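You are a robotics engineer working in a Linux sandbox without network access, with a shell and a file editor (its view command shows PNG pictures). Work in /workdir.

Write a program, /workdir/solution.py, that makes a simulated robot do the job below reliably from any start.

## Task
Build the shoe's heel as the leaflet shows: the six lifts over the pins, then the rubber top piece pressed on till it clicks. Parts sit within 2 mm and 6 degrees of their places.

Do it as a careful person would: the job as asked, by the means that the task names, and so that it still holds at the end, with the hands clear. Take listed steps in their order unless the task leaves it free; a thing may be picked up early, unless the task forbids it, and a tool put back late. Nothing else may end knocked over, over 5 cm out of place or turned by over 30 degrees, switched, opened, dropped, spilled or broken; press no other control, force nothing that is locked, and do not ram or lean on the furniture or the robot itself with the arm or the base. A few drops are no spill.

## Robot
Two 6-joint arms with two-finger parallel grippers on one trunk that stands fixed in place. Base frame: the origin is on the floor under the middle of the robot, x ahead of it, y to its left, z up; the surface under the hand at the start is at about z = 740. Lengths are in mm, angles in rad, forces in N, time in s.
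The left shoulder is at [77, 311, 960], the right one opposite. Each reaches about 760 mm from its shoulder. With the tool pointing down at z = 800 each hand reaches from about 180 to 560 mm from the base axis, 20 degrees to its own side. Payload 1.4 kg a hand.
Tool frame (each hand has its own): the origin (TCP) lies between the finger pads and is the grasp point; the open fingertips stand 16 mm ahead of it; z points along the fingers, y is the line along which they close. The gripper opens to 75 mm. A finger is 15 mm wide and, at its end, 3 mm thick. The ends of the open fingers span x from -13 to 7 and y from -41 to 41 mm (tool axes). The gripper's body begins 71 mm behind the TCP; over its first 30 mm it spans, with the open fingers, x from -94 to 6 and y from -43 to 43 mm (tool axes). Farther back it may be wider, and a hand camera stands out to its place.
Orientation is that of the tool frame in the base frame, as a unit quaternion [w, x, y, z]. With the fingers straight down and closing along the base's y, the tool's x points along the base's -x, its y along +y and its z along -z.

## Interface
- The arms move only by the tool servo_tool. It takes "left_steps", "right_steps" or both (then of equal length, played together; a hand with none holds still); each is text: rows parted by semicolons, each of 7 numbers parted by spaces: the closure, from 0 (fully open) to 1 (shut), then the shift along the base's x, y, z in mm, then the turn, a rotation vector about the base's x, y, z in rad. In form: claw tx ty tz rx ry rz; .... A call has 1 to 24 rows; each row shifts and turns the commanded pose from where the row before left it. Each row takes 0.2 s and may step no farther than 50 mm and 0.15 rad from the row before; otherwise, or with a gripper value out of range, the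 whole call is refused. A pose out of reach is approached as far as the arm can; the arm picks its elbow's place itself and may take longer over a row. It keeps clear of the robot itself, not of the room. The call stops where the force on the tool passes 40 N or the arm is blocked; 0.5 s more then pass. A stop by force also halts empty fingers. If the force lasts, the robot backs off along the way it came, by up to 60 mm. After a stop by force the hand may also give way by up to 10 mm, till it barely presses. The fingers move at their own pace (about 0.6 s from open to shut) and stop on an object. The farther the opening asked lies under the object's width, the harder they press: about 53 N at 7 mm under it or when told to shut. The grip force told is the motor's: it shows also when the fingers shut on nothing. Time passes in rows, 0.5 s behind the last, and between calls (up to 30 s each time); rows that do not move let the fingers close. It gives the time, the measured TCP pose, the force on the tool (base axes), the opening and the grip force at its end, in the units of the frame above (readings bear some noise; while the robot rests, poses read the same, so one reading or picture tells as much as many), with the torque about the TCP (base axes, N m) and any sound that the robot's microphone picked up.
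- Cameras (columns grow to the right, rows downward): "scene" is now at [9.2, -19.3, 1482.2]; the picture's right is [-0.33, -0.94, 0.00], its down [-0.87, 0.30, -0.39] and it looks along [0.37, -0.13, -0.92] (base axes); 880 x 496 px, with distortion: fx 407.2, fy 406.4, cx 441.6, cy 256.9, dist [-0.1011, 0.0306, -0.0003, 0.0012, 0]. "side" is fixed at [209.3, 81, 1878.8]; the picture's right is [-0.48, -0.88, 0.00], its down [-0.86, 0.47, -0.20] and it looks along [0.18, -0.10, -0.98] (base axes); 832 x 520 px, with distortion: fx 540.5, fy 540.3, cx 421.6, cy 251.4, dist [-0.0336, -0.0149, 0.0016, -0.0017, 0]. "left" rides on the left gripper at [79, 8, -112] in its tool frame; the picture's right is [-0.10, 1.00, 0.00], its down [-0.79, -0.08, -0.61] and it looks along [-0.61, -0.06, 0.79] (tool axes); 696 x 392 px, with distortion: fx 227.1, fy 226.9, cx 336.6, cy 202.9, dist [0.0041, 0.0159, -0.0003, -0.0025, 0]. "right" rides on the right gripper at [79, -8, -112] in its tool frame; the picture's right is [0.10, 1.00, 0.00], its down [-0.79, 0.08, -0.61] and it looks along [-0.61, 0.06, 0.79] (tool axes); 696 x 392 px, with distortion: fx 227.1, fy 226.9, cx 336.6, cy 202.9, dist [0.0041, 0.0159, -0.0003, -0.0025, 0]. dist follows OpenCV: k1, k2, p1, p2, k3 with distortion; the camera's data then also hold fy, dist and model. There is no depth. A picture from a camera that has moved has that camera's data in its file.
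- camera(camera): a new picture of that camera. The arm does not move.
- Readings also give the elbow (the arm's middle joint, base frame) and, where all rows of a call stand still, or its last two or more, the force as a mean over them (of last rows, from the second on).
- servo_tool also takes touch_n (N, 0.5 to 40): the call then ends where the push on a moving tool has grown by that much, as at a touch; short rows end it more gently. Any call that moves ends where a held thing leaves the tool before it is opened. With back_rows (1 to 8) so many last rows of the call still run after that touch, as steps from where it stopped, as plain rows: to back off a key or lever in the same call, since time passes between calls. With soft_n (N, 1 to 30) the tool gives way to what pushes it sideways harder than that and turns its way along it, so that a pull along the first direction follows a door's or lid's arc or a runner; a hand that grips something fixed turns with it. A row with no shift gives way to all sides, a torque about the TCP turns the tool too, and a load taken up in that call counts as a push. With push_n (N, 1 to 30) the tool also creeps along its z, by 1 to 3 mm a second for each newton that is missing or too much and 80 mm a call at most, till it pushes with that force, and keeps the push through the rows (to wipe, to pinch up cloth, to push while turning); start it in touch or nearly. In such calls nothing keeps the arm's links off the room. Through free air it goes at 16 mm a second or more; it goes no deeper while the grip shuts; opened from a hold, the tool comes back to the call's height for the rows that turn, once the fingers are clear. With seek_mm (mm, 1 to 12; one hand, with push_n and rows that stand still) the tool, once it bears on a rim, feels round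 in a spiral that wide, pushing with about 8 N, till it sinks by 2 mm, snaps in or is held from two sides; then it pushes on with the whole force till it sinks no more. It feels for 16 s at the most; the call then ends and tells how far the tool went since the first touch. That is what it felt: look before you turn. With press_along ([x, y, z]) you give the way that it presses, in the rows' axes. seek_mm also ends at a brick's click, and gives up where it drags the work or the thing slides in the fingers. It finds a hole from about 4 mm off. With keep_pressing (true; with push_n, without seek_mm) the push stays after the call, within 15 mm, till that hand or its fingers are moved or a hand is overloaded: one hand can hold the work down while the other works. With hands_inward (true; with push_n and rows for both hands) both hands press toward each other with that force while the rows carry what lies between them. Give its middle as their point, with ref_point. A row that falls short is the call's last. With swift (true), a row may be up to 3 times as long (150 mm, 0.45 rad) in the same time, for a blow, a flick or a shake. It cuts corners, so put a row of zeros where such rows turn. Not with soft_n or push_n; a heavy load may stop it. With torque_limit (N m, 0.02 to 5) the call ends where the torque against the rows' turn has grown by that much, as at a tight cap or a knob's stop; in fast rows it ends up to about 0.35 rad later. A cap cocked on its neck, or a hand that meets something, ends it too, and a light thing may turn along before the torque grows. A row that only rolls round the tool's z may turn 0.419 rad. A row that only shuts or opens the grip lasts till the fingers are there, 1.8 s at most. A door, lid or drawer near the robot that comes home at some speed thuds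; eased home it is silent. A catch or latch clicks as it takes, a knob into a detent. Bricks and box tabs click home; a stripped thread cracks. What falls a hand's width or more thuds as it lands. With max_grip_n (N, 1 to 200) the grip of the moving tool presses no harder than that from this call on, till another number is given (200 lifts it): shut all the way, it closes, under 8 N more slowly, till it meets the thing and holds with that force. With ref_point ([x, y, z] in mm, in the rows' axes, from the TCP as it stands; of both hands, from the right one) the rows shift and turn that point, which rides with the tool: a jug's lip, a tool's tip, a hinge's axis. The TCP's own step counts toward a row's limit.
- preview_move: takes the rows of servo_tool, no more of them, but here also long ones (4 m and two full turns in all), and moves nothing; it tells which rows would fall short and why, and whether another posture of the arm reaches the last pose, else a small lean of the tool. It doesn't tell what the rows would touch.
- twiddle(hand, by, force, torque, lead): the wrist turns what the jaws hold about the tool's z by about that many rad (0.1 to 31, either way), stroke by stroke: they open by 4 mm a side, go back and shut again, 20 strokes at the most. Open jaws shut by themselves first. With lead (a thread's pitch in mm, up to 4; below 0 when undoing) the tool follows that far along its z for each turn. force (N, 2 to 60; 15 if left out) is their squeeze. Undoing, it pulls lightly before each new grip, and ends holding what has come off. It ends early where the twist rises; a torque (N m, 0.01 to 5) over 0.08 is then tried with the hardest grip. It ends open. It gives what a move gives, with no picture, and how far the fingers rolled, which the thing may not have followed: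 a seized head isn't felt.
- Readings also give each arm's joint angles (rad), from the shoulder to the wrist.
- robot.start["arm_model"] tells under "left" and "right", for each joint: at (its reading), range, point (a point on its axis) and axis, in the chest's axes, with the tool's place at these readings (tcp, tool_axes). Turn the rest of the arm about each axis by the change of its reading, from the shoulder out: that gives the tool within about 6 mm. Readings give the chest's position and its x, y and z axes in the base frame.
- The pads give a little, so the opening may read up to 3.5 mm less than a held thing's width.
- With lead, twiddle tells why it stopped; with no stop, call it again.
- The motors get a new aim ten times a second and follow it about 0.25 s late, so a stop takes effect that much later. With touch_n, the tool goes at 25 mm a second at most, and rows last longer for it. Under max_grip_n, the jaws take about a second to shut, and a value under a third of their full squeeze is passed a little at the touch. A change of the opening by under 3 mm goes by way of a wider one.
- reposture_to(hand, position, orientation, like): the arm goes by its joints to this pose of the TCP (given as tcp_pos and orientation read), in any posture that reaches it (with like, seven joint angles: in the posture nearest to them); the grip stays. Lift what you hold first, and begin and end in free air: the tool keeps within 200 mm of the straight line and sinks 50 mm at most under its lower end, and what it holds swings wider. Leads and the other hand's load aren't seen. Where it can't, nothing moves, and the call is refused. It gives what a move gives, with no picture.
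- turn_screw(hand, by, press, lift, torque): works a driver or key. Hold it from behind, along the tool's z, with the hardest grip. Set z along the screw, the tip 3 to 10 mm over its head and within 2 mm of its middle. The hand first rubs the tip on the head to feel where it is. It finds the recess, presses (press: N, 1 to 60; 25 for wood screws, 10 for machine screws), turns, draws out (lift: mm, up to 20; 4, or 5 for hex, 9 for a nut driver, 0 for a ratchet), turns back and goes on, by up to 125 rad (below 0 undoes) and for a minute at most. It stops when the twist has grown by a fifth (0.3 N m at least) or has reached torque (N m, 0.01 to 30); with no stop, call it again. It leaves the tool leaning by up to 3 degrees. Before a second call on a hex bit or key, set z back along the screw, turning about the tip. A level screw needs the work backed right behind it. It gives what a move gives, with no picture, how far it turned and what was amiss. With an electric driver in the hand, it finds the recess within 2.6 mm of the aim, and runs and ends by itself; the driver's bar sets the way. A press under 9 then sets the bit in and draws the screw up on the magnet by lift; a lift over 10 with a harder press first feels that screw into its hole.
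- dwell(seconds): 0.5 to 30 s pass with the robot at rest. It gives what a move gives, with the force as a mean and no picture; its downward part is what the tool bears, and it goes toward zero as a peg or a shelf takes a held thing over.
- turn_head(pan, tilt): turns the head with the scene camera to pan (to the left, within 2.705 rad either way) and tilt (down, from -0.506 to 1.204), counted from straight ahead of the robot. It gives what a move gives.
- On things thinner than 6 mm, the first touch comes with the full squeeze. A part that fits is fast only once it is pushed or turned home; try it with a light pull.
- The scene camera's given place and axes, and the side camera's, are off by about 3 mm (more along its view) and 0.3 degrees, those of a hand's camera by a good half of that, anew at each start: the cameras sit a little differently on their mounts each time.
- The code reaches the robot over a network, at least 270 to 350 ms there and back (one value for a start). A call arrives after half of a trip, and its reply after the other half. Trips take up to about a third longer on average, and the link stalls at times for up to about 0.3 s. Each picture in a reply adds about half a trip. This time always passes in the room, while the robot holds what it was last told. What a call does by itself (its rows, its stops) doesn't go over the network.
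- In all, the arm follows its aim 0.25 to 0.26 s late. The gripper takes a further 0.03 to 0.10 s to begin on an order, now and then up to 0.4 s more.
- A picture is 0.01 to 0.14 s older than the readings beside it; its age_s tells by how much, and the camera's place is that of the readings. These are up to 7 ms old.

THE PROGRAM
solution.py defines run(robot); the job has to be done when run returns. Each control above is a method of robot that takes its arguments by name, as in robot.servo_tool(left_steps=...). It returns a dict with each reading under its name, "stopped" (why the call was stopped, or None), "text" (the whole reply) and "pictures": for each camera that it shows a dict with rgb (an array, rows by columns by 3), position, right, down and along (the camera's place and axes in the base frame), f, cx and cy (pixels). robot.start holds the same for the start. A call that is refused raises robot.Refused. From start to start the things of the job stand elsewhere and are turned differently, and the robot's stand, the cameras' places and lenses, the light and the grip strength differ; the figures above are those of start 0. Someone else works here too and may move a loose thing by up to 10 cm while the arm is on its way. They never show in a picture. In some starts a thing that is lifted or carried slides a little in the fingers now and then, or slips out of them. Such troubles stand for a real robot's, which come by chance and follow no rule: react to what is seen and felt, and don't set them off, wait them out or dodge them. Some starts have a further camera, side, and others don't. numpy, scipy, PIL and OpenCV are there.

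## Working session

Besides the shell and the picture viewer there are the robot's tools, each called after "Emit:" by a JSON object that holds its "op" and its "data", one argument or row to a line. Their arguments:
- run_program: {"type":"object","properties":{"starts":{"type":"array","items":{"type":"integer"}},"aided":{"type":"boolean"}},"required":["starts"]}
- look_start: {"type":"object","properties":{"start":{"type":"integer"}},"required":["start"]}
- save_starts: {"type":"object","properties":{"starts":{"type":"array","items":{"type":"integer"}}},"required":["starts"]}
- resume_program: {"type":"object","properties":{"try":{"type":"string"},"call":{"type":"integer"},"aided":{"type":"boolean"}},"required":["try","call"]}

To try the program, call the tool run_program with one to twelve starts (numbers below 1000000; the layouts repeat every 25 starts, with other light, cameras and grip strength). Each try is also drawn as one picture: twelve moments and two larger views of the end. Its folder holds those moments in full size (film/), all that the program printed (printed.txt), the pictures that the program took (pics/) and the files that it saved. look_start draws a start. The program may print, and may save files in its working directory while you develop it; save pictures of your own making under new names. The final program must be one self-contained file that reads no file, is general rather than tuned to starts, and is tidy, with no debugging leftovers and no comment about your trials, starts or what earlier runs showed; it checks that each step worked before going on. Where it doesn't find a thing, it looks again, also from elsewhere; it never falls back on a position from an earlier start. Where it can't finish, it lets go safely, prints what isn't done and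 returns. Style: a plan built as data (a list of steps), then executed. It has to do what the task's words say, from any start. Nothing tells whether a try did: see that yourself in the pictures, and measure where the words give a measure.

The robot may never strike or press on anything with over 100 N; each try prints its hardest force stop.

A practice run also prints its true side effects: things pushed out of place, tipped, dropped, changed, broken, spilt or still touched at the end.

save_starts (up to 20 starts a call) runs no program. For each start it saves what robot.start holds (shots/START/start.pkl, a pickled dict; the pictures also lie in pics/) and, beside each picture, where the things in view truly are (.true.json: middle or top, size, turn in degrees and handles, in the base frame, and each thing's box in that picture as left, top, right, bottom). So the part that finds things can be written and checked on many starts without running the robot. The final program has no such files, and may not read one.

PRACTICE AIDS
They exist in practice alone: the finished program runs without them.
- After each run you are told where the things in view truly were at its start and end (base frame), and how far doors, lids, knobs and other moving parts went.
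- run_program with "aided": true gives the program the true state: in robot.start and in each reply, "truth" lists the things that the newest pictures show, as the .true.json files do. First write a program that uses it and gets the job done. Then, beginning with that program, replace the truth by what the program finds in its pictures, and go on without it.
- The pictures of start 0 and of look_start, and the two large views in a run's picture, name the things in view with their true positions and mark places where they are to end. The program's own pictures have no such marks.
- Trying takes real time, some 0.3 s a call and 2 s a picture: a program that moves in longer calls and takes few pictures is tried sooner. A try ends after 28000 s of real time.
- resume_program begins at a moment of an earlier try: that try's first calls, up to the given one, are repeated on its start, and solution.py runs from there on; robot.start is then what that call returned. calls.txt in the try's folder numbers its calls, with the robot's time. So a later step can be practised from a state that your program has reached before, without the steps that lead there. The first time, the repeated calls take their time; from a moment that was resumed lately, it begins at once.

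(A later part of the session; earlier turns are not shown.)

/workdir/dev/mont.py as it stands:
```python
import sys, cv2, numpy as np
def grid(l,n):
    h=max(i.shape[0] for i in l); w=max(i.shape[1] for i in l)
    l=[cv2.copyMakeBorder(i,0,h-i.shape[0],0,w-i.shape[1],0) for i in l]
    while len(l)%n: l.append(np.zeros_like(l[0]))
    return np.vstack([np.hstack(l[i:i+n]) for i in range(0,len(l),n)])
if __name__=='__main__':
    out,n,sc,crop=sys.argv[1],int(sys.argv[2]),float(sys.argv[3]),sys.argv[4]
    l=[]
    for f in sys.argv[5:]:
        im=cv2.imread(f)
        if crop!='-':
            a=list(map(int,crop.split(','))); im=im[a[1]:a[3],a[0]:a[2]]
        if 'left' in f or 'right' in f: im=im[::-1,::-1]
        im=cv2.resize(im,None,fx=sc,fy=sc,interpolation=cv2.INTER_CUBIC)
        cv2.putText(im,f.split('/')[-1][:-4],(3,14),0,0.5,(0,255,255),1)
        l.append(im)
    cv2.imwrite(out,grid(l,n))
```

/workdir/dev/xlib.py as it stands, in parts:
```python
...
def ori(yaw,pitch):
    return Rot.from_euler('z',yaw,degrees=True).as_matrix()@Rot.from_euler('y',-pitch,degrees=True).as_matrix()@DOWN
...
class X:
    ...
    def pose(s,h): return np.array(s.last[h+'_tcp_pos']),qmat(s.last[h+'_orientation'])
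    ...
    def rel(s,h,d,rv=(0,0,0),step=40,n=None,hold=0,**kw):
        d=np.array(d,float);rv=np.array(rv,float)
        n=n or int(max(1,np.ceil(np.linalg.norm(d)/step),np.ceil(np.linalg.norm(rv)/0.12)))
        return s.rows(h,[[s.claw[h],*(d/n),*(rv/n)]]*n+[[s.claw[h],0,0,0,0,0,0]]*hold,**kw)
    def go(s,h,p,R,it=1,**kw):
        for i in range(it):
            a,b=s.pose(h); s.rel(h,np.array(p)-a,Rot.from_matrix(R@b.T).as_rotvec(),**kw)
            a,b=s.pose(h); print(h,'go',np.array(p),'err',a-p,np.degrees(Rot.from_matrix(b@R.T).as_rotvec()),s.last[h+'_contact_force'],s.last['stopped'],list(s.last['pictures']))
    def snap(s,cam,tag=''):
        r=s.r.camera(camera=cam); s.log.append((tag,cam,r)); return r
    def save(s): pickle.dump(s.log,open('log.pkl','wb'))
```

View /workdir/tmp/a.png

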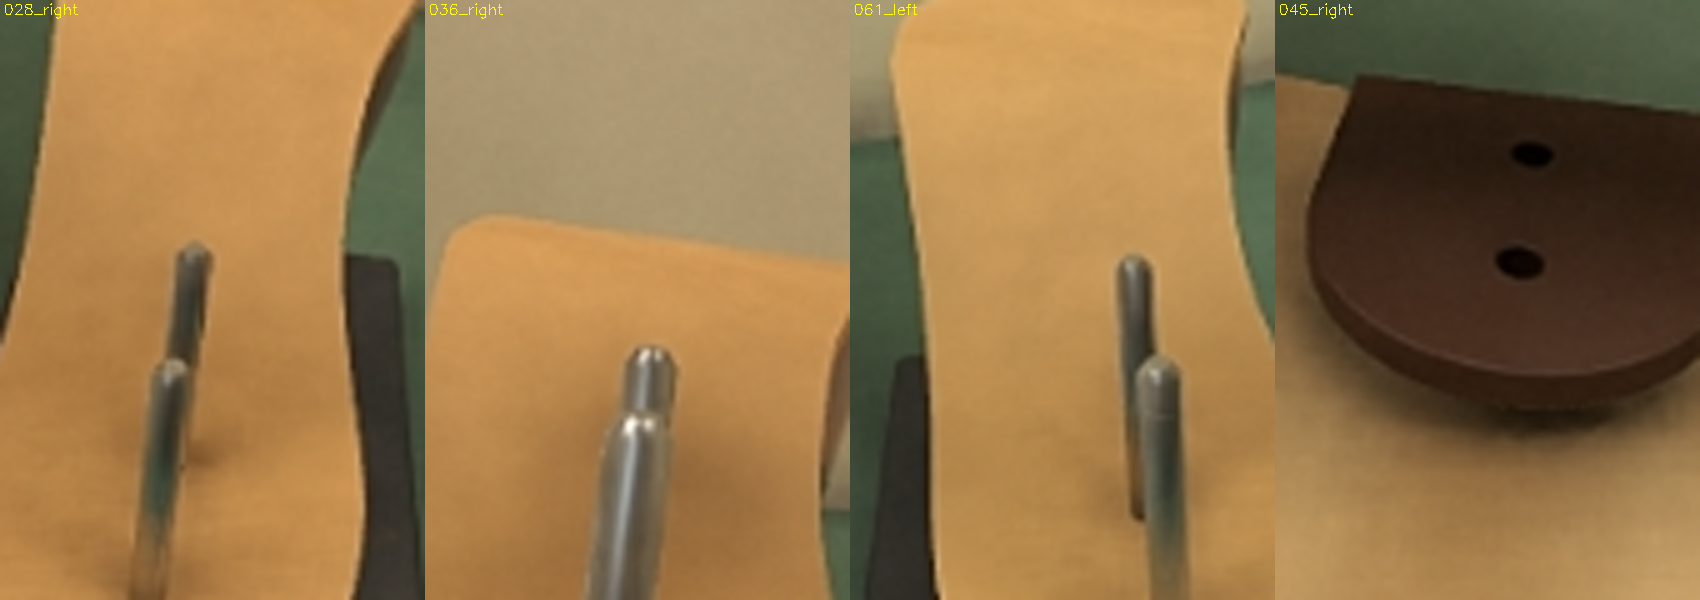

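View /workdir/runs/005_start0/film.png

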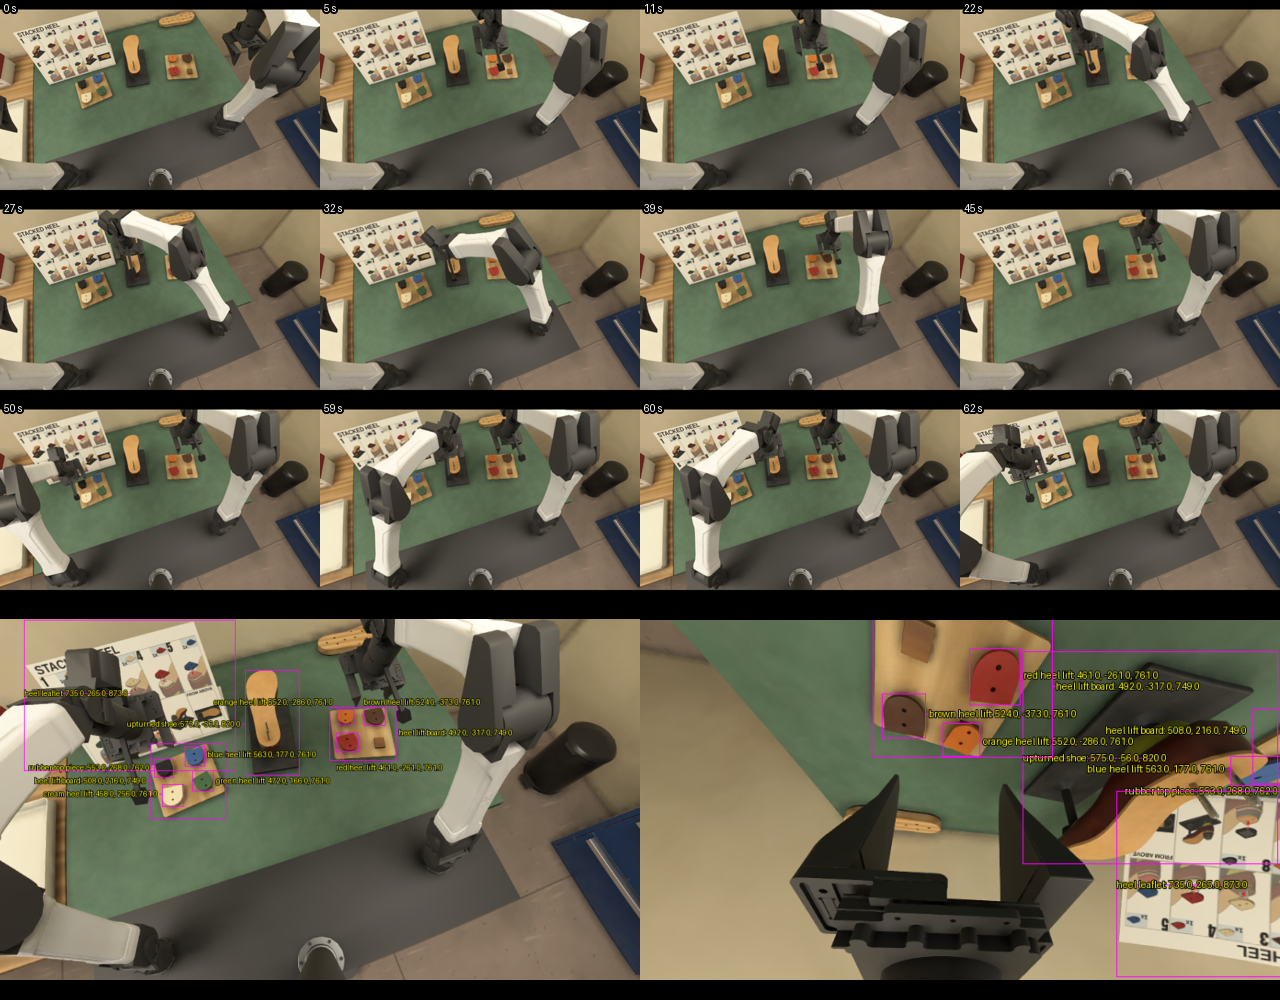

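```bash
cd /workdir
cat dev/xlib.py > solution.py; cat >> solution.py <<'E'
def run(robot):
    x=X(robot)
    import builtins
    T={t['name']:t for t in robot.start['truth']}
    sh=T['upturned shoe']; a=np.radians(sh['yaw']+90); u=np.array([np.cos(a),np.sin(a),0]); yaw=sh['yaw']+90
    heel=np.array([*sh['centre'][:2],0])-u*80
    def view(h,target,yaw,pitch,d,tag,off=0):
        R=ori(yaw,pitch); c=np.array([79,0,-112.]); al=Rot.from_euler('y',off,degrees=True).apply([-0.6,0,0.8])
        p=np.array(target)-R@(c+d*al)
        x.go(h,p,R); x.snap(h,tag)
    x.go('right',[400,-200,1000],ori(yaw,10))
    for yw,pt,d,off in ((0,0,190,15),(0,15,170,0),(35,15,170,8),(70,10,180,10),(90,25,170,0),(60,40,165,0),(25,25,160,0),(-30,20,170,8),(-70,0,190,15),(10,30,230,10)):
        view('right',heel+[0,0,885],yaw+yw,pt,d,'shoe',off)
    view('right',heel+[40,0,885],yaw+80,10,230,'shoe',10)
    x.go('right',[450,-250,980],ori(0,10))
    for n in ('brown','red','orange'):
        b=T[n+' heel lift']
        for yw,pt,d,off in ((0,0,150,25),(40,15,165,5),(-40,15,165,5)):
            view('right',b['centre'],b['yaw']+90+yw,pt,d,n,off)
    x.go('right',[400,-300,950],ori(0,10))
    x.go('left',[400,250,900],ori(0,10))
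    for n in ('cream heel lift','green heel lift','blue heel lift','rubber top piece'):
        b=T[n]
        for yw,pt,d,off in ((0,5,155,20),(35,20,165,5),(-35,20,165,5)):
            view('left',b['centre'],b['yaw']+90+yw,pt,d,n.split()[0],off)
    x.go('left',[350,350,950],ori(0,10))
    b=T['brown heel lift']; R=ori(b['yaw']+90,25)
    x.go('right',np.array(b['centre'])+[5,0,40],R,it=2); x.snap('right','brown')
    x.go('right',np.array(b['centre'])+[5,0,10],R,it=2); x.snap('right','brown')
    x.claw['right']=1; x.rel('right',[0,0,0],hold=4); r=x.snap('right','brownheld'); print(x.last['text'])
    x.rel('right',[0,0,60]); r=x.snap('right','brownheld'); print([t for t in r['truth'] if 'brown' in t['name']], x.pose('right'))
    x.go('right',[420,-200,960],ori(yaw,25)); x.snap('right','brownheld')
    x.go('right',heel+[0,0,935],ori(yaw,25),it=2); r=x.snap('right','brownheld');print([t for t in r['truth'] if 'brown' in t['name']], x.pose('right'))
    x.go('right',heel+[0,0,920],ori(yaw,25),it=2); r=x.snap('right','brownheld');print([t for t in r['truth'] if 'brown' in t['name']], x.pose('right'))
    x.save()
E
```

```text
(no output)
```

Emit:
{"op": "run_program", "data": {
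  "starts": [0],
  "aided": true
}}

```text
start 0: the program ran to its end; ended at 121 s after 87 calls; force stops 0; side effects: heel lift1 is still touched; picture: runs/006_start0/film.png
truly, at the start (base frame, mm): upturned shoe middle [575.0, -56.0, 820.0], turned -99.0 degrees; brown heel lift middle [524.0, -373.0, 761.0], turned -97.0 degrees; cream heel lift middle [458.0, 256.0, 761.0], turned -95.0 degrees; red heel lift middle [461.0, -261.0, 761.0], turned -90.0 degrees; blue heel lift middle [563.0, 177.0, 761.0], turned -88.0 degrees; green heel lift middle [472.0, 166.0, 761.0], turned -73.0 degrees; orange heel lift middle [552.0, -286.0, 761.0], turned -114.0 degrees; rubber top piece middle [553.0, 268.0, 762.0], turned -83.0 degrees; heel lift board middle [492.0, -317.0, 749.0], turned -105.0 degrees; cream tray middle [383.0, 735.0, 757.0], turned -90.0 degrees; heel lift board middle [508.0, 216.0, 749.0], turned -83.0 degrees
truly, at the end (base frame, mm): upturned shoe middle [575.0, -56.0, 820.0], turned -99.0 degrees; brown heel lift middle [493.0, -46.0, 906.0], turned -99.0 degrees; cream heel lift middle [458.0, 256.0, 761.0], turned -95.0 degrees; red heel lift middle [461.0, -261.0, 761.0], turned -90.0 degrees; blue heel lift middle [562.0, 178.0, 761.0], turned -87.0 degrees; green heel lift middle [472.0, 166.0, 761.0], turned -73.0 degrees; orange heel lift middle [552.0, -286.0, 761.0], turned -114.0 degrees; rubber top piece middle [553.0, 268.0, 762.0], turned -83.0 degrees; heel lift board middle [508.0, 216.0, 749.0], turned -83.0 degrees; heel lift board middle [492.0, -317.0, 749.0], turned -105.0 degrees; heel leaflet middle [735.0, 265.0, 873.0], turned -89.0 degrees; cream tray middle [383.0, 735.0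, 757.0], turned -90.0 degrees
0.6] None []
right go [ 529. -373.  801.] err [ 1.3 -0.8  0.1] [-0.09 -0.23 -0.06] [-3.7, 0.7, -0.2] None []
right go [ 529. -373.  771.] err [2.4 0.  2.4] [-0.11 -0.59 -0.07] [1.1, 0.3, 1.4] None []
right go [ 529. -373.  771.] err [ 1.6 -0.6  0.3] [ 0.01 -0.34 -0.04] [-3.0, 0.9, 2.1] None []
t: 109.6
left_tcp_pos: [353.2, 349.3, 953.7]
left_orientation: [0.092, 0.004, 0.996, -0.002]
left_contact_force: [0.8, -0.6, 0.7]
left_mean force: [1.65, 0.35, 0.49]
left_moment: [-0.05, -0.01, 0.0]
left_gripper_width: 75.0
left_grasp_force: 0.0
left_joint angles: [-0.162, 0.098, 0.0, 1.812, 1.051, 1.536, -0.168]
left_elbow: [105.0, 306.9, 1222.9]
right_tcp_pos: [530.9, -373.9, 771.4]
right_orientation: [0.218, 0.061, 0.974, -0.012]
right_contact_force: [-1.2, 0.1, 1.6]
right_mean force: [-1.03, 0.63, 1.23]
right_moment: [-0.02, 0.04, 0.01]
right_gripper_width: 57.0
right_grasp_force: 52.9
right_joint angles: [-0.159, 0.777, 0.0, 1.627, 0.3, 1.553, -0.031]
right_elbow: [262.1, -332.0, 1147.9]
right joints allow a turn about the tool's z of: [2.094, -2.094]
chest position: [0.0, 0.1, 960.0]
chest axes: [[1.0, 0.0, 0.0], [0.0, 1.0, 0.0], [0.0, 0.0, 1.0]]
head pan, tilt: [-0.335, 1.166]
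[{'name': 'brown heel lift', 'centre': [523.0, -368.0, 813.0], 'size': [58.0, 60.0, 6.0], 'yaw': -97.0, 'tilt': 2, 'foot_top_z': [809.0, 817.0]}] (array([ 528.4, -373. ,  823.7]), array([[-0.91,  0.12,  0.41],
       [ 0.11,  0.99, -0.05],
       [-0.41,  0.  , -0.91]]))
right go [ 420 -200  960] err [-0.5 -0.9 -0.3] [ 0.15  0.43 -0.02] [-0.4, -1.2, -2.1] None []
right go [495.98 -43.49 935.  ] err [ 1.72 -0.31  5.2 ] [-0.08 -0.84  0.07] [-8.6, -6.8, -4.3] None []
right go [495.98 -43.49 935.  ] err [ 1.42 -0.71  2.5 ] [-0.18 -0.35  0.16] [7.1, 4.3, 3.7] None []
[{'name': 'brown heel lift', 'centre': [495.0, -48.0, 927.0], 'size': [58.0, 60.0, 6.0], 'yaw': -99.0, 'tilt': 4, 'foot_top_z': [921.0, 933.0]}] (array([497.4, -44.2, 937.5]), array([[-0.89,  0.15,  0.42],
       [ 0.14,  0.99, -0.07],
       [-0.43, -0.  , -0.9 ]]))
right go [495.98 -43.49 920.  ] err [-0.48 -0.61 -4.6 ] [-0.47  0.48 -0.39] [-0.5, -0.2, 0.4] None []
right go [495.98 -43.49 920.  ] err [-0.88  0.79 -2.7 ] [ 0.03  0.33 -0.04] [10.4, 7.0, 2.9] None []
[{'name': 'brown heel lift', 'centre': [493.0, -46.0, 906.0], 'size': [58.0, 60.0, 6.0], 'yaw': -99.0, 'tilt': 4, 'foot_top_z': [901.0, 912.0]}] (array([495.1, -42.7, 917.3]), array([[-0.9 ,  0.16,  0.41],
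       [ 0.14,  0.99, -0.07],
       [-0.42, -0.  , -0.91]]))
```

```bash
cd /workdir; P=runs/006_start0/pics; L=($(ls $P/*_right.png | tail -n +2)); python3 dev/mont.py tmp/a.png 4 1.5 190,20,490,300 ${L[@]:0:11} ${L[@]:22:5}
```

```text
(no output)
```

View /workdir/tmp/a.png

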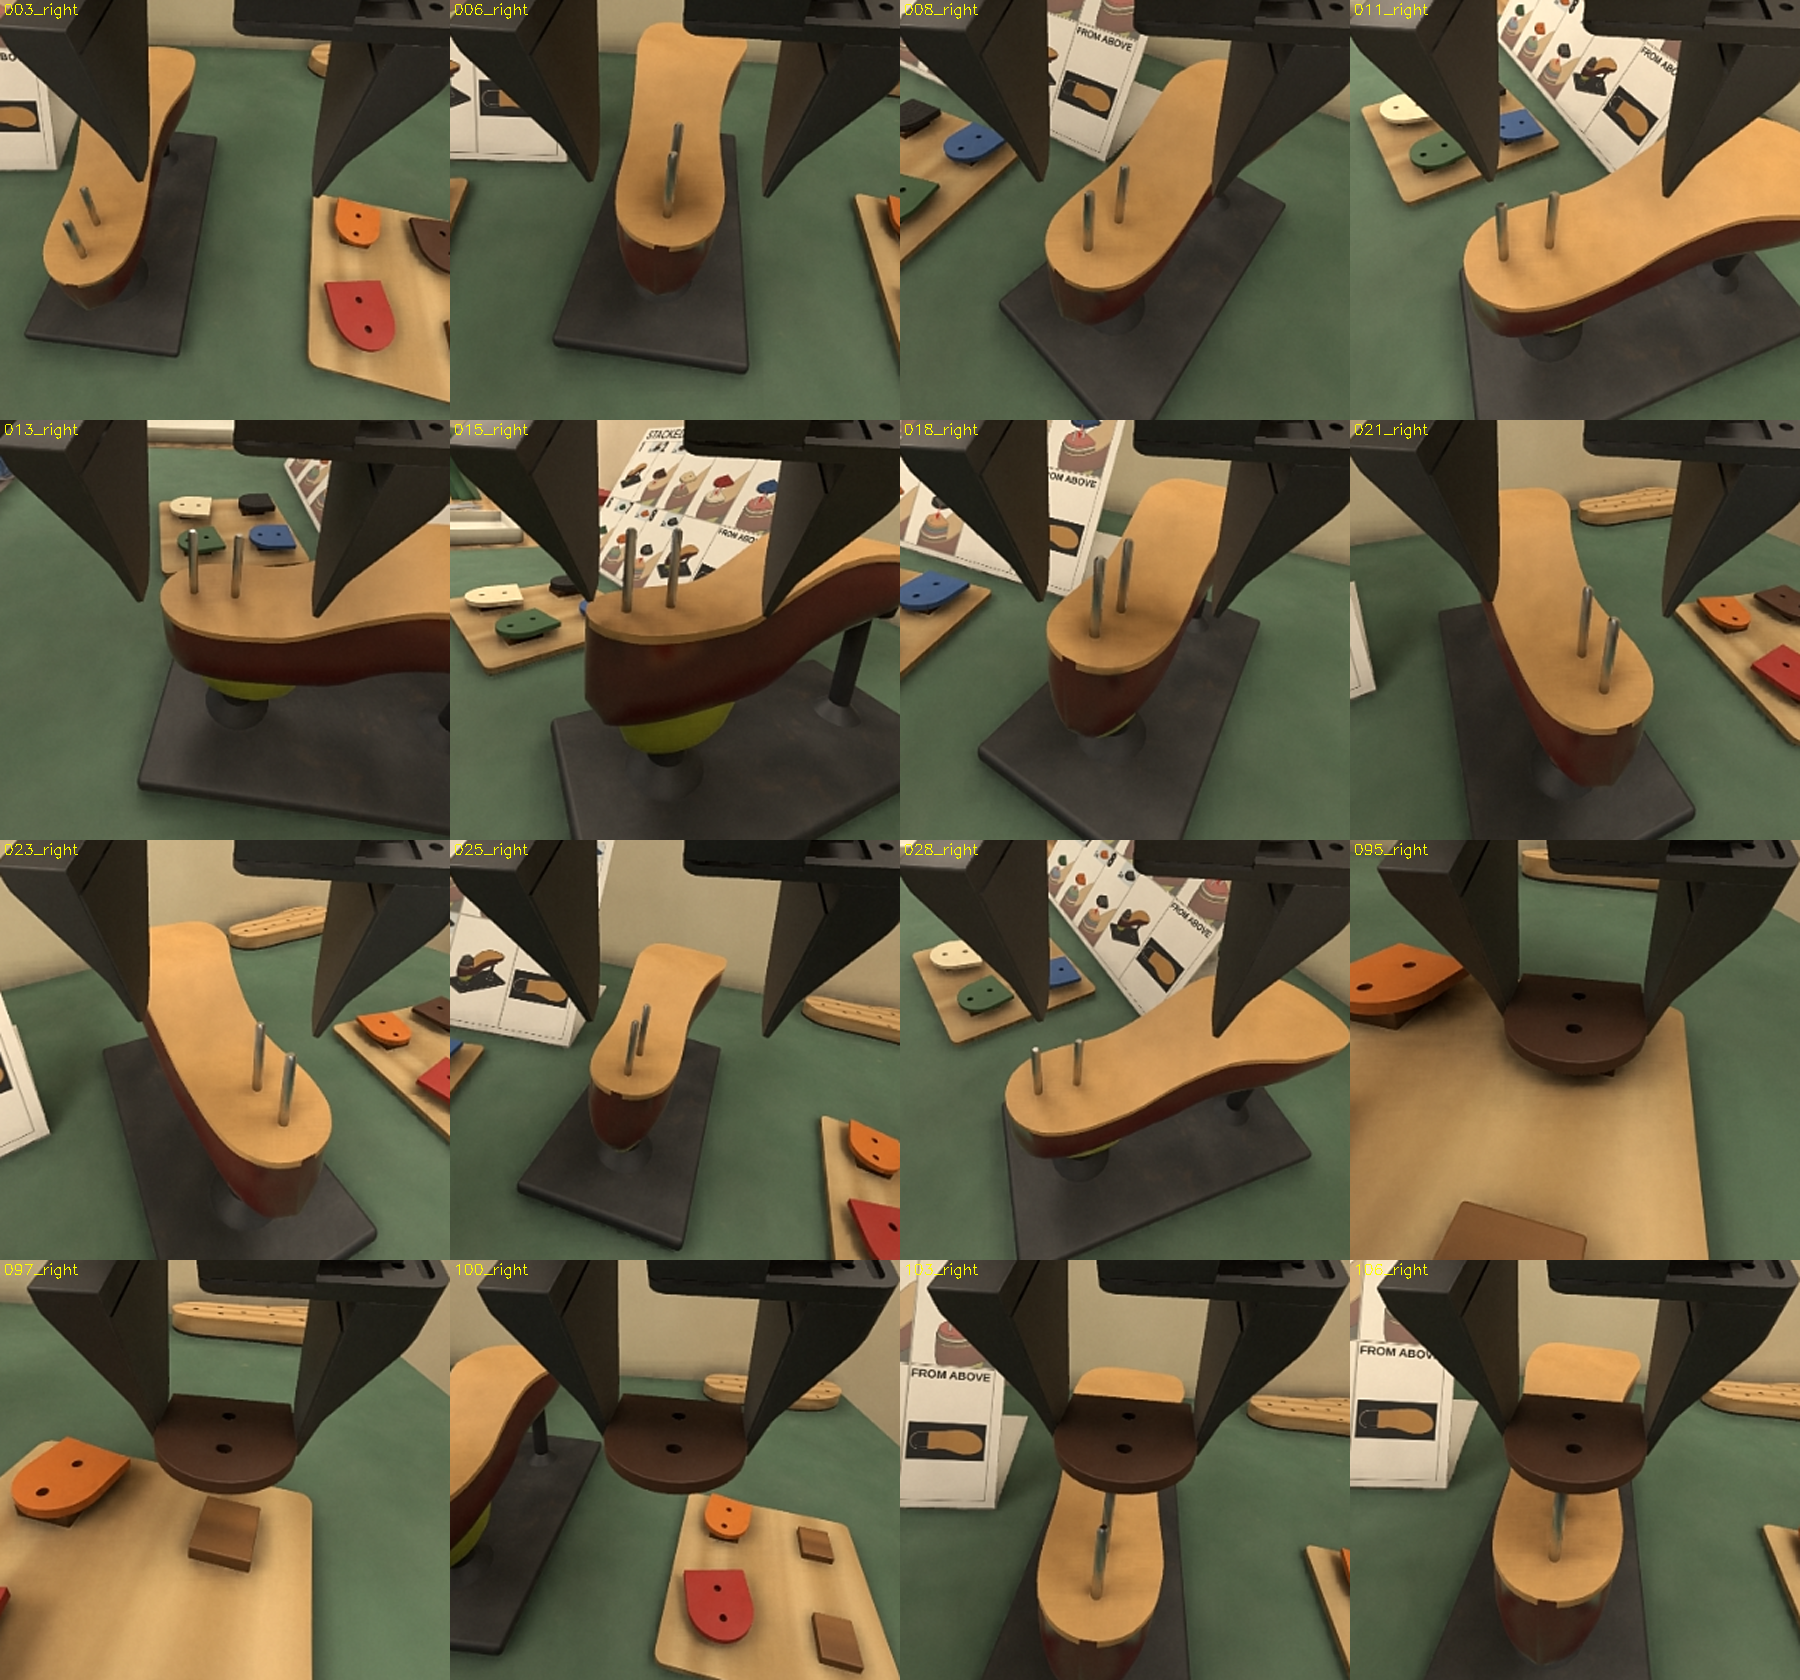

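```bash
cd /workdir; cat > dev/v0.py <<'E'
import numpy as np, cv2, pickle
from scipy.spatial.transform import Rotation as Rot
from scipy.ndimage import gaussian_filter1d
from scipy.optimize import least_squares
np.set_printoptions(precision=2,suppress=True,linewidth=170)
def pose(R=np.eye(3),p=(0,0,0)):
    T=np.eye(4);T[:3,:3]=R;T[:3,3]=p;return T
def rz(d): return Rot.from_euler('z',d,degrees=True).as_matrix()
def app(T,P): return np.asarray(P)@T[:3,:3].T+T[:3,3]
def nudge(T,d): return T@pose(Rot.from_rotvec(d[3:6]).as_matrix(),d[:3])
def qmat(q): return Rot.from_quat([q[1],q[2],q[3],q[0]]).as_matrix()
def eul(T): return Rot.from_matrix(T[:3,:3]).as_euler('xyz',degrees=True)
class View:
    def __init__(s,p):
        s.rgb=p['rgb'].astype(np.float32); s.o=np.array(p['position'],float)
        s.A=Rot.from_matrix(np.array([p['right'],p['down'],p['along']])).as_matrix()
        s.f=np.array([p['f'],p.get('fy',p['f'])]); s.c=np.array([p['cx'],p['cy']]); s.k=np.array(p.get('dist',np.zeros(5)),float)
    def proj(s,P):
        q=(P-s.o)@s.A.T; x,y=q[...,0]/q[...,2],q[...,1]/q[...,2]; r=x*x+y*y; k1,k2,p1,p2,k3=s.k
        g=1+r*(k1+r*(k2+r*k3))
        return np.stack([x*g+2*p1*x*y+p2*(r+2*x*x),y*g+p1*(r+2*y*y)+2*p2*x*y],-1)*s.f+s.c
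    def ray(s,px):
        K=np.array([[s.f[0],0,s.c[0]],[0,s.f[1],s.c[1]],[0,0,1]])
        u=cv2.undistortPoints(np.array(px,float).reshape(-1,1,2),K,s.k).reshape(-1,2)
        return np.c_[u,np.ones(len(u))]@s.A
    def plane(s,px,z):
        d=s.ray(px); return s.o+d*((z-s.o[2])/d[:,2])[:,None]
    def sample(s,px):
        px=px.astype(np.float32); sh=px.shape[:-1]; px=px.reshape(sh[0],-1,2)
        return cv2.remap(s.rgb,px[...,0],px[...,1],cv2.INTER_CUBIC,borderMode=cv2.BORDER_REPLICATE).reshape(*sh,3)
def normals(v,T,P,D):
    a=v.proj(app(T,P)); b=v.proj(app(T,P+0.2*D)); t=b-a; t/=np.linalg.norm(t,axis=1)[:,None]+1e-9
    return a,np.c_[t[:,1],-t[:,0]],t
def edges(v,a,n,t,rng,wid=1):
    st=0.25; s=np.arange(-rng-2,rng+2.01,st); w=np.arange(-wid,wid+1)
    px=a[:,None,None]+s[None,:,None,None]*n[:,None,None]+w[None,None,:,None]*t[:,None,None]
    prof=v.sample(px).mean(2); g=np.linalg.norm(gaussian_filter1d(prof,0.6/st,axis=1,order=1),axis=2)/st
    pk=np.zeros_like(g); pk[:,1:-1]=(g[:,1:-1]>=g[:,2:])&(g[:,1:-1]>g[:,:-2])
    sc=pk*np.sqrt(g)*np.exp(-0.5*(s/rng)**2*2)*(abs(s)<=rng); i=np.clip(sc.argmax(1),1,len(s)-2); r=np.arange(len(a))
    l,m,h=g[r,i-1],g[r,i],g[r,i+1]; off=s[i]+st*0.5*(l-h)/np.minimum(l-2*m+h,-1e-6)
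    return np.clip(off,-rng,rng),m*(sc.max(1)>0)
def show(v,sets,crop=None,sc=4,flip=True):
    if crop is None:
        al=np.vstack([s for s,c in sets]); lo=np.maximum(al.min(0)-12,0).astype(int); hi=(al.max(0)+12).astype(int); crop=(*lo,*hi)
    im=np.clip(v.rgb[crop[1]:crop[3],crop[0]:crop[2],::-1],0,255).astype(np.uint8); im=cv2.resize(im,None,fx=sc,fy=sc,interpolation=cv2.INTER_CUBIC)
    for s,c in sets:
        for p in s:
            q=(p-crop[:2]+0.5)*sc-0.5; cv2.circle(im,(int(round(q[0])),int(round(q[1]))),1,c,-1)
    return np.ascontiguousarray(im[::-1,::-1]) if flip else im
def load(run):
    return pickle.load(open(f'runs/{run}/log.pkl','rb'))
def rect(v,T,x0,x1,y0,y1,z,res=0.2):
    X,Y=np.meshgrid(np.arange(x1,x0,-res),np.arange(y1,y0,-res),indexing='ij')
    return np.clip(v.sample(v.proj(app(T,np.stack([X,Y,np.full_like(X,z)],-1))))[...,::-1],0,255).astype(np.uint8)
E
cat > tmp/m.py <<'E'
import sys; sys.path.insert(0,'dev')
from v0 import *; from mont import grid
L=load('006_start0'); l=[]
for tag,cam,r in L:
    if tag in('shoe','brownheld'): continue
    v=View(r['pictures'][cam]); t=[t for t in r['truth'] if t['name'].startswith(tag)]
    if not t: print('no',tag); continue
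    t=t[0]; T=pose(rz(t['yaw']+90),[*t['centre'][:2],t['foot_top_z'][1]])
    im=rect(v,T,-50,50,-50,50,0,0.35); cv2.drawMarker(im,(143,143),(0,255,255)); l.append(im)
cv2.imwrite('tmp/a.png',grid(l,6))
E
python3 tmp/m.py
```

```text
(no output)
```

View /workdir/tmp/a.png

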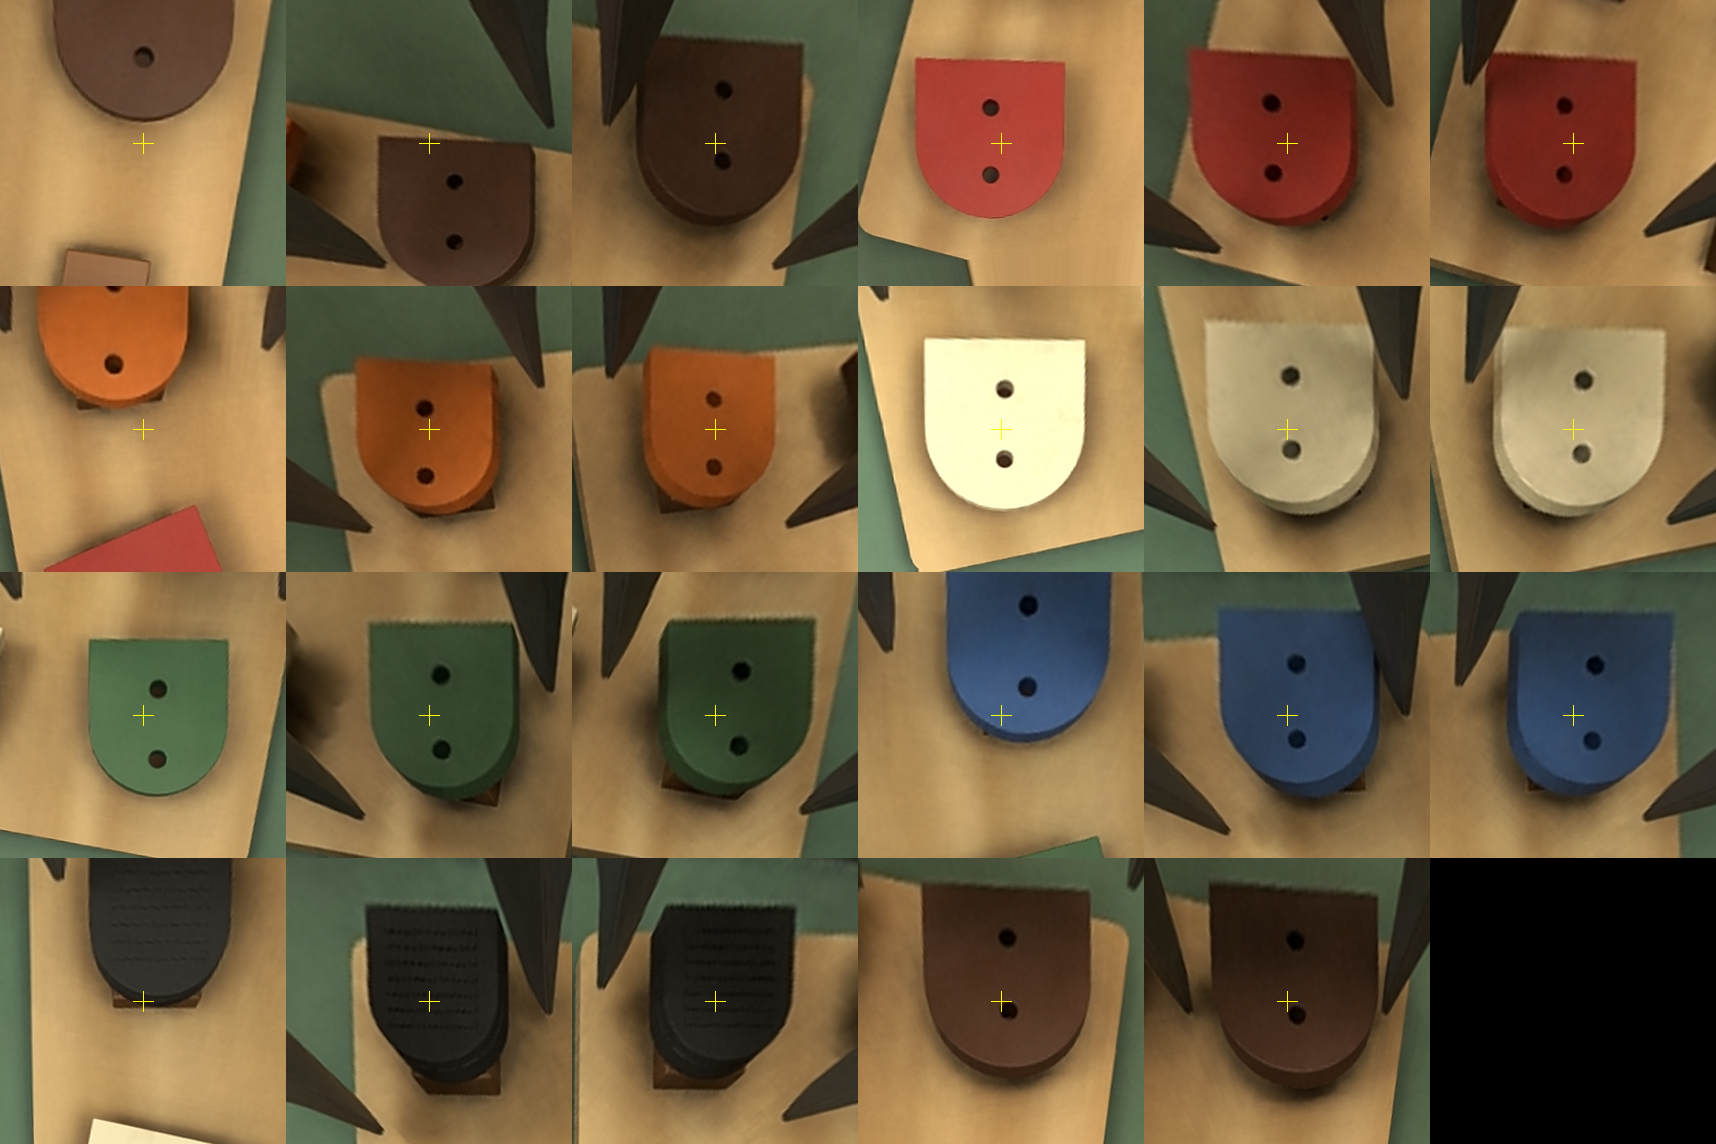

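```bash
cd /workdir; sed -n 14,40p runs/006_start0/printed.txt | cut -c1-130; cat > tmp/m.py <<'E'
import sys; sys.path.insert(0,'dev')
from v0 import *; from mont import grid
L=load('006_start0'); l=[]
def model(par,cam,holes=True):
    W,xf,xb,hr,H=par; r=W/2; xc=xb+r
    a=np.linspace(np.pi/2,3*np.pi/2,41)
    P=[np.c_[xc+r*np.cos(a),r*np.sin(a)]];D=[np.c_[-np.sin(a),np.cos(a)]]
    u=np.linspace(0.08,0.92,12); P+=[np.c_[xc+(xf-xc)*u,-r+0*u],np.c_[xf+0*np.r_[u,u],r*np.r_[u,-u]],np.c_[xc+(xf-xc)*u,r+0*u]]
    D+=[np.tile([1,0],(12,1)),np.tile([0,1],(24,1)),np.tile([-1,0],(12,1))]
    P=np.vstack(P);D=np.vstack(D); N=np.c_[D[:,1],-D[:,0]]
    vis=((cam[:2]-P)*N).sum(1)/np.linalg.norm(cam)
    b=np.linspace(0,2*np.pi,12,endpoint=False)
    Hs=np.vstack([np.c_[x+hr*np.cos(b),hr*np.sin(b)] for x in(-12,12)]); Hd=np.tile(np.c_[-np.sin(b),np.cos(b)],(2,1))
    z=lambda A,h:np.c_[A,np.full(len(A),h)]
    ok=np.r_[(vis<-0.02)|(vis>0.3),vis>0.15,np.full(24,holes)]
    return np.vstack([z(P,0),z(P,-H),z(Hs,0)]),np.vstack([z(D,0),z(D,0),z(Hd,0)]),ok
from scipy.ndimage import gaussian_filter
res={}
for name in ('brown','cream','red','blue','green','orange','rubber'):
    V=[];Ts=[]
    for tag,cam,r in L:
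        if tag!=name: continue
        v=View(r['pictures'][cam]); t=[t for t in r['truth'] if t['name'].startswith(tag)][0]
        T=pose(rz(t['yaw']+90),[*t['centre'][:2],t['foot_top_z'][1]]); W,Ln,H=t['size']
        par=np.array([W,28.5,28.5-Ln,3,H]); T=nudge(T,np.array([Ln/2-28.5,0,0,0,0,0]))
        g=gaussian_filter(v.rgb,(1.2,1.2,0)); gx=np.gradient(g,axis=1);gy=np.gradient(g,axis=0)
        best=(-1,)
        for sc in (-12,-6,0,6,12):
          for yw in (-0.06,0,0.06):
            T1=nudge(T,np.array([0,0,0,0,0,yw])); d=T1[:3,3]-v.o; T1[:3,3]+=sc*d/np.linalg.norm(d)
            P,D,ok=model(par,app(np.linalg.inv(T1),v.o),name!='rubber'); a,n,_=normals(v,T1,P[ok],D[ok])
            sh=np.stack(np.meshgrid(np.arange(-56,57,2),np.arange(-56,57,2)),-1).reshape(-1,2)
            q=np.round(a[None]+sh[:,None]).astype(int); X=np.clip(q[...,0],0,695);Y=np.clip(q[...,1],0,391)
            s=np.sqrt(np.linalg.norm(gx[Y,X]*n[:,0,None]+gy[Y,X]*n[:,1,None],axis=-1)).mean(1); i=s.argmax()
            if s[i]>best[0]: best=(s[i],T1,sh[i])
        _,T1,sh=best; c=v.proj(T1[:3,3]); r0,r1=v.ray([c,c+sh]); Rr=Rot.align_vectors([r1],[r0])[0].as_matrix()
        T=pose(Rr@T1[:3,:3],v.o+Rr@(T1[:3,3]-v.o)); V.append(v);Ts.append(T)
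    for it,rng in enumerate((4,3,3,2,2,1.5,1.5)):
        obs=[]
        for v,T in zip(V,Ts):
            P,D,ok=model(par,app(np.linalg.inv(T),v.o),name!='rubber'); a,n,t=normals(v,T,P[ok],D[ok]); o,g=edges(v,a,n,t,rng); obs.append((ok,a+o[:,None]*n,n,np.minimum(g/8,1)))
        def f(x):
            P,D,_=model(par+x[:5],np.ones(3)); out=[x[:5]*(5 if it<2 else 0.05)]
            if name=='rubber': out.append(x[:2]*50)
            for k,(v,T,(ok,m,n,w)) in enumerate(zip(V,Ts,obs)):
                d=x[5+6*k:11+6*k]; out+=[((v.proj(app(nudge(T,d),P[ok]))-m)*n).sum(1)*w,d[3:]*5]
            return np.concatenate(out)
        r=least_squares(f,np.zeros(5+6*len(V)),loss='soft_l1',f_scale=0.2,x_scale=np.r_[np.ones(5),np.tile([1,1,1,.01,.01,.01],len(V))])
        par=par+r.x[:5]; Ts=[nudge(T,r.x[5+6*k:11+6*k]) for k,T in enumerate(Ts)]
    print(name,par,'L',round(par[1]-par[2],2),'med',np.median(abs(r.fun)).round(2),[eul(T)[:2].round(1).tolist() for T in Ts])
    for v,T,ob in list(zip(V,Ts,obs))[1:3]:
        P,D,ok=model(par,app(np.linalg.inv(T),v.o),name!='rubber'); l.append(show(v,[(v.proj(app(T,P[ok])),(255,255,0))],sc=3.5))
cv2.imwrite('tmp/a.png',grid(l,4))
E
python3 tmp/m.py
```

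```text
right go [ 571.79 -378.87  795.79] err [-27.09  26.77  40.21] [ 0.42 -2.55  1.26] [0.4, 0.4, -2.0] None []
right go [ 511.32 -381.24  786.07] err [ 1.68 -2.96 -2.87] [-1.59  0.87 -0.  ] [6.1, -0.8, 1.6] None []
right go [ 513.69 -361.94  786.07] err [-7.59 -0.16 -5.07] [ 0.65 -0.18  0.25] [-0.6, -1.2, -0.6] None []
right go [ 509.15 -261.    795.79] err [ 1.55 -1.9   3.91] [-0.34 -0.92 -0.92] [-2.2, 0.3, -0.9] None []
right go [ 449.42 -270.72  786.07] err [-1.02  1.62 -2.47] [-0.68  0.79  0.56] [4.9, -0.1, -1.3] None []
right go [ 449.42 -251.28  786.07] err [-0.32 -0.02  1.63] [-0.1  -0.73  0.29] [-2.0, -0.7, 0.1] None []
right go [ 595.98 -305.58  795.79] err [-29.38  13.88   4.01] [-2.39 -4.06 -3.9 ] [-7.2, 0.1, 1.6] None []
right go [ 537.46 -290.17  786.07] err [-2.56 -0.83 -5.37] [-0.72  1.22 -0.42] [9.8, -0.2, -0.7] None []
right go [ 545.37 -272.41  786.07] err [-1.87  0.61  0.33] [ 0.14 -0.34  0.67] [-11.2, -1.1, 0.2] None []
right go [ 400 -300  950] err [ 2.3  0.2 -1.3] [-0.34 -0.21 -0.03] [-3.8, -0.2, -1.2] None []
left go [400 250 900] err [-2.2  1.2  1.7] [-0.35  0.36  0.08] [-3.6, 2.0, 0.2] None []
left go [488.61 253.32 800.16] err [ 2.69 -3.42  0.34] [ 0.28 -1.09  0.08] [-9.2, 0.8, 0.8] None []
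left go [443.06 247.38 784.65] err [ 0.14  3.12 -1.85] [-0.43  0.96 -0.39] [6.3, -1.4, -1.2] None []
left go [444.79 267.09 784.65] err [-1.39 -1.39  2.45] [-0.03 -0.32  0.47] [-6.1, -1.0, 0.8] None []
left go [501.38 174.98 800.16] err [-0.98  0.42  0.34] [-0.44 -0.4  -0.33] [-1.8, 1.5, -0.4] None []
left go [461.38 152.41 784.65] err [ 0.32  0.49 -4.35] [-0.02  1.02  0.13] [4.6, -2.5, -0.7] None []
left go [455.6  171.33 784.65] err [-0.5  -0.33  0.25] [-0.38  0.01  0.29] [2.4, -0.6, -0.3] None []
left go [593.7  178.07 800.16] err [-25.8   -4.57   7.14] [-1.41 -4.78 -4.7 ] [-13.6, 2.5, -0.2] None []
left go [549.22 166.62 784.65] err [-1.42  3.48 -9.25] [-0.7   1.55  0.27] [6.2, -2.1, 0.0] None []
left go [548.53 186.39 784.65] err [-1.03  0.71 -3.35] [0.31 0.12 0.73] [-0.1, 0.0, -0.4] None []
left go [583.49 271.74 801.16] err [ -0.99 -14.04  12.44] [-1.1  -4.95 -6.48] [-8.4, 0.2, 0.8] None []
left go [540.18 256.46 785.65] err [ -2.38   2.64 -10.95] [-1.3   1.34  0.73] [9.4, -0.5, -1.5] None []
left go [537.77 276.1  785.65] err [-4.27 -2.7  -3.05] [0.8  0.35 0.05] [7.4, -0.5, -2.0] None []
left go [350 350 950] err [ 3.8 -1.4  2.7] [-0.28 -0.44 -0.71] [6.2, 2.1, 2.3] None []
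right go [ 529. -373.  801.] err [-5.7  1.8  1.2] [0.08 0.49 0.44] [-8.9, 2.1, 0.6] None []
right go [ 529. -373.  801.] err [ 1.3 -0.8  0.1] [-0.09 -0.23 -0.06] [-3.7, 0.7, -0.2] None []
right go [ 529. -373.  771.] err [2.4 0.  2.4] [-0.11 -0.59 -0.07] [1.1, 0.3, 1.4] None []
brown [ 57.9   28.87 -30.96   2.96   5.2 ] L 59.83 med 0.07 [[3.8, -7.4], [3.4, 0.7], [2.8, -2.3], [2.5, -2.4], [2.7, -2.6]]
cream [ 55.81  28.87 -29.27   3.     5.27] L 58.13 med 0.06 [[0.9, -2.5], [0.9, -2.3], [0.8, -2.2]]
red [ 53.43  28.94 -27.66   2.93   5.59] L 56.6 med 0.07 [[3.5, -2.3], [3.6, -2.1], [3.4, -1.7]]
blue [ 50.86  28.9  -25.92   2.84   5.78] L 54.83 med 0.06 [[-0.2, -4.5], [0.3, -2.2], [0.3, -2.2]]
green [ 48.68  28.86 -24.22   3.04   5.39] L 53.07 med 0.08 [[-0.0, -2.6], [-0.7, -2.5], [-0.4, -2.4]]
orange [ 46.15  29.06 -22.53   2.84   5.74] L 51.59 med 0.08 [[5.9, -4.9], [3.6, -0.2], [3.3, -0.7]]
rubber [ 44.    28.5  -21.73   3.     8.54] L 50.23 med 0.06 [[-0.1, -4.8], [0.7, -2.3], [0.3, -2.3]]
```

```bash
cd /workdir
cat > tmp/m.py <<'E'
import sys; sys.path.insert(0,'dev')
from v0 import *; from mont import grid
L=[x for x in load('006_start0') if x[0]=='shoe']
C=[dict(nt=(68,221),ft=(84,188),nb=(81,257),fb=(96,222),nl=(24,334),nr=(181,352),fr=(216,137)),
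dict(nt=(672,152),ft=(679,123),nb=(668,215),nl=(553,342),nr=(748,368),fr=(748,137),fl=(622,130)),
dict(nt=(1089,193),ft=(1124,166),nb=(1088,250),fb=(1120,222),nl=(999,302),fr=(1286,204)),
dict(nt=(1502,203),ft=(1554,192),nb=(1504,261),fb=(1550,248)),
dict(nt=(192,531),ft=(239,535),nb=(194,594),fb=(235,597),nr=(138,783)),
dict(nt=(630,529),ft=(678,529),nb=(627,610),fb=(671,606),nl=(551,722)),
dict(nt=(1100,556),ft=(1128,538),nb=(1095,637),fb=(1121,611),nl=(978,749),fr=(1260,619)),
dict(nt=(1614,617),ft=(1588,587),nb=(1604,692),fb=(1582,656),nr=(1696,810),fl=(1438,610)),
dict(nt=(291,1053),ft=(260,1022),nb=(284,1125),fb=(257,1090),nr=(377,1235),fl=(103,1048)),
dict(nt=(636,1021),ft=(646,1004),nb=(628,1075),fb=(639,1055),nl=(517,1187),nr=(684,1246),fr=(720,1047)),
dict(nt=(1035,1047),ft=(1079,1039),nb=(1038,1094),fb=(1077,1085),fr=(1311,1155))]
V=[View(r['pictures'][c]) for t,c,r in L]
T0=pose(rz(-9),[496,-43.5,855])
def pts(p):
    h,x0,zb=p
    return dict(nt=(-12,0,h),ft=(12,0,h),nb=(-12,0,0),fb=(12,0,0),nl=(x0,64,zb),nr=(x0,-64,zb),fl=(x0+258,64,zb),fr=(x0+258,-64,zb))
def f(x):
    M=pts(x[:3]);o=[]
    for k,(v,c) in enumerate(zip(V,C)):
        d=x[3+6*k:9+6*k];T=nudge(T0,d); o.append(d*[.03,.03,.03,3,3,3])
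        for n,q in c.items():
            o.append(v.proj(app(T,np.array(M[n],float)))-[489.5-(q[0]%450+.5)/1.5,299.5-(q[1]%420+.5)/1.5])
    return np.concatenate(o)
r=least_squares(f,np.r_[42,-50,-110,np.zeros(66)],loss='soft_l1'); print(r.x[:3],np.median(abs(r.fun)))
Ts=[nudge(T0,r.x[3+6*k:9+6*k]) for k in range(11)]
for T in Ts: print(T[:3,3],eul(T))
pickle.dump(Ts,open('tmp/shoeT.pkl','wb'))
l=[rect(V[k],Ts[k],-60,110,-50,50,0,0.25) for k in (0,1,3,7)]
for im in l:
    for x in range(-50,110,10): cv2.line(im,(195,int((110-x)*4)),(205,int((110-x)*4)),(0,0,255))
    for y in range(-40,50,10): cv2.line(im,(int((50-y)*4),435),(int((50-y)*4),445),(0,0,255))
a=np.hstack(l)
b=np.hstack([show(V[6],[],(340,30,450,130),5),show(V[5],[],(330,140,440,240),5),show(V[1],[],(280,40,380,140),5)])
cv2.imwrite('tmp/a.png',np.vstack([a,b]))
E
python3 tmp/m.py
```

```text
[  41.89  -36.09 -106.76] 0.21798548164590864
[485.46 -31.35 863.75] [ 4.24  0.68 -8.55]
[487.09 -34.59 856.32] [ 3.91  2.24 -7.84]
[486.11 -34.57 859.78] [ 4.29  0.73 -8.49]
[495.1  -28.11 869.33] [ 1.86  0.12 -6.84]
[458.64 -46.74 836.57] [  1.83   4.76 -10.77]
[485.97 -30.48 866.11] [ 3.47 -0.18 -4.95]
[484.32 -34.49 861.44] [ 3.89  0.29 -7.62]
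[486.68 -33.4  864.33] [ 4.13  0.58 -9.03]
[484.7  -36.39 861.08] [ 3.92  1.73 -9.83]
[480.7  -31.49 860.03] [ 3.49  1.27 -7.75]
[504.8  -21.13 882.18] [ 3.64 -1.88 -6.54]
```

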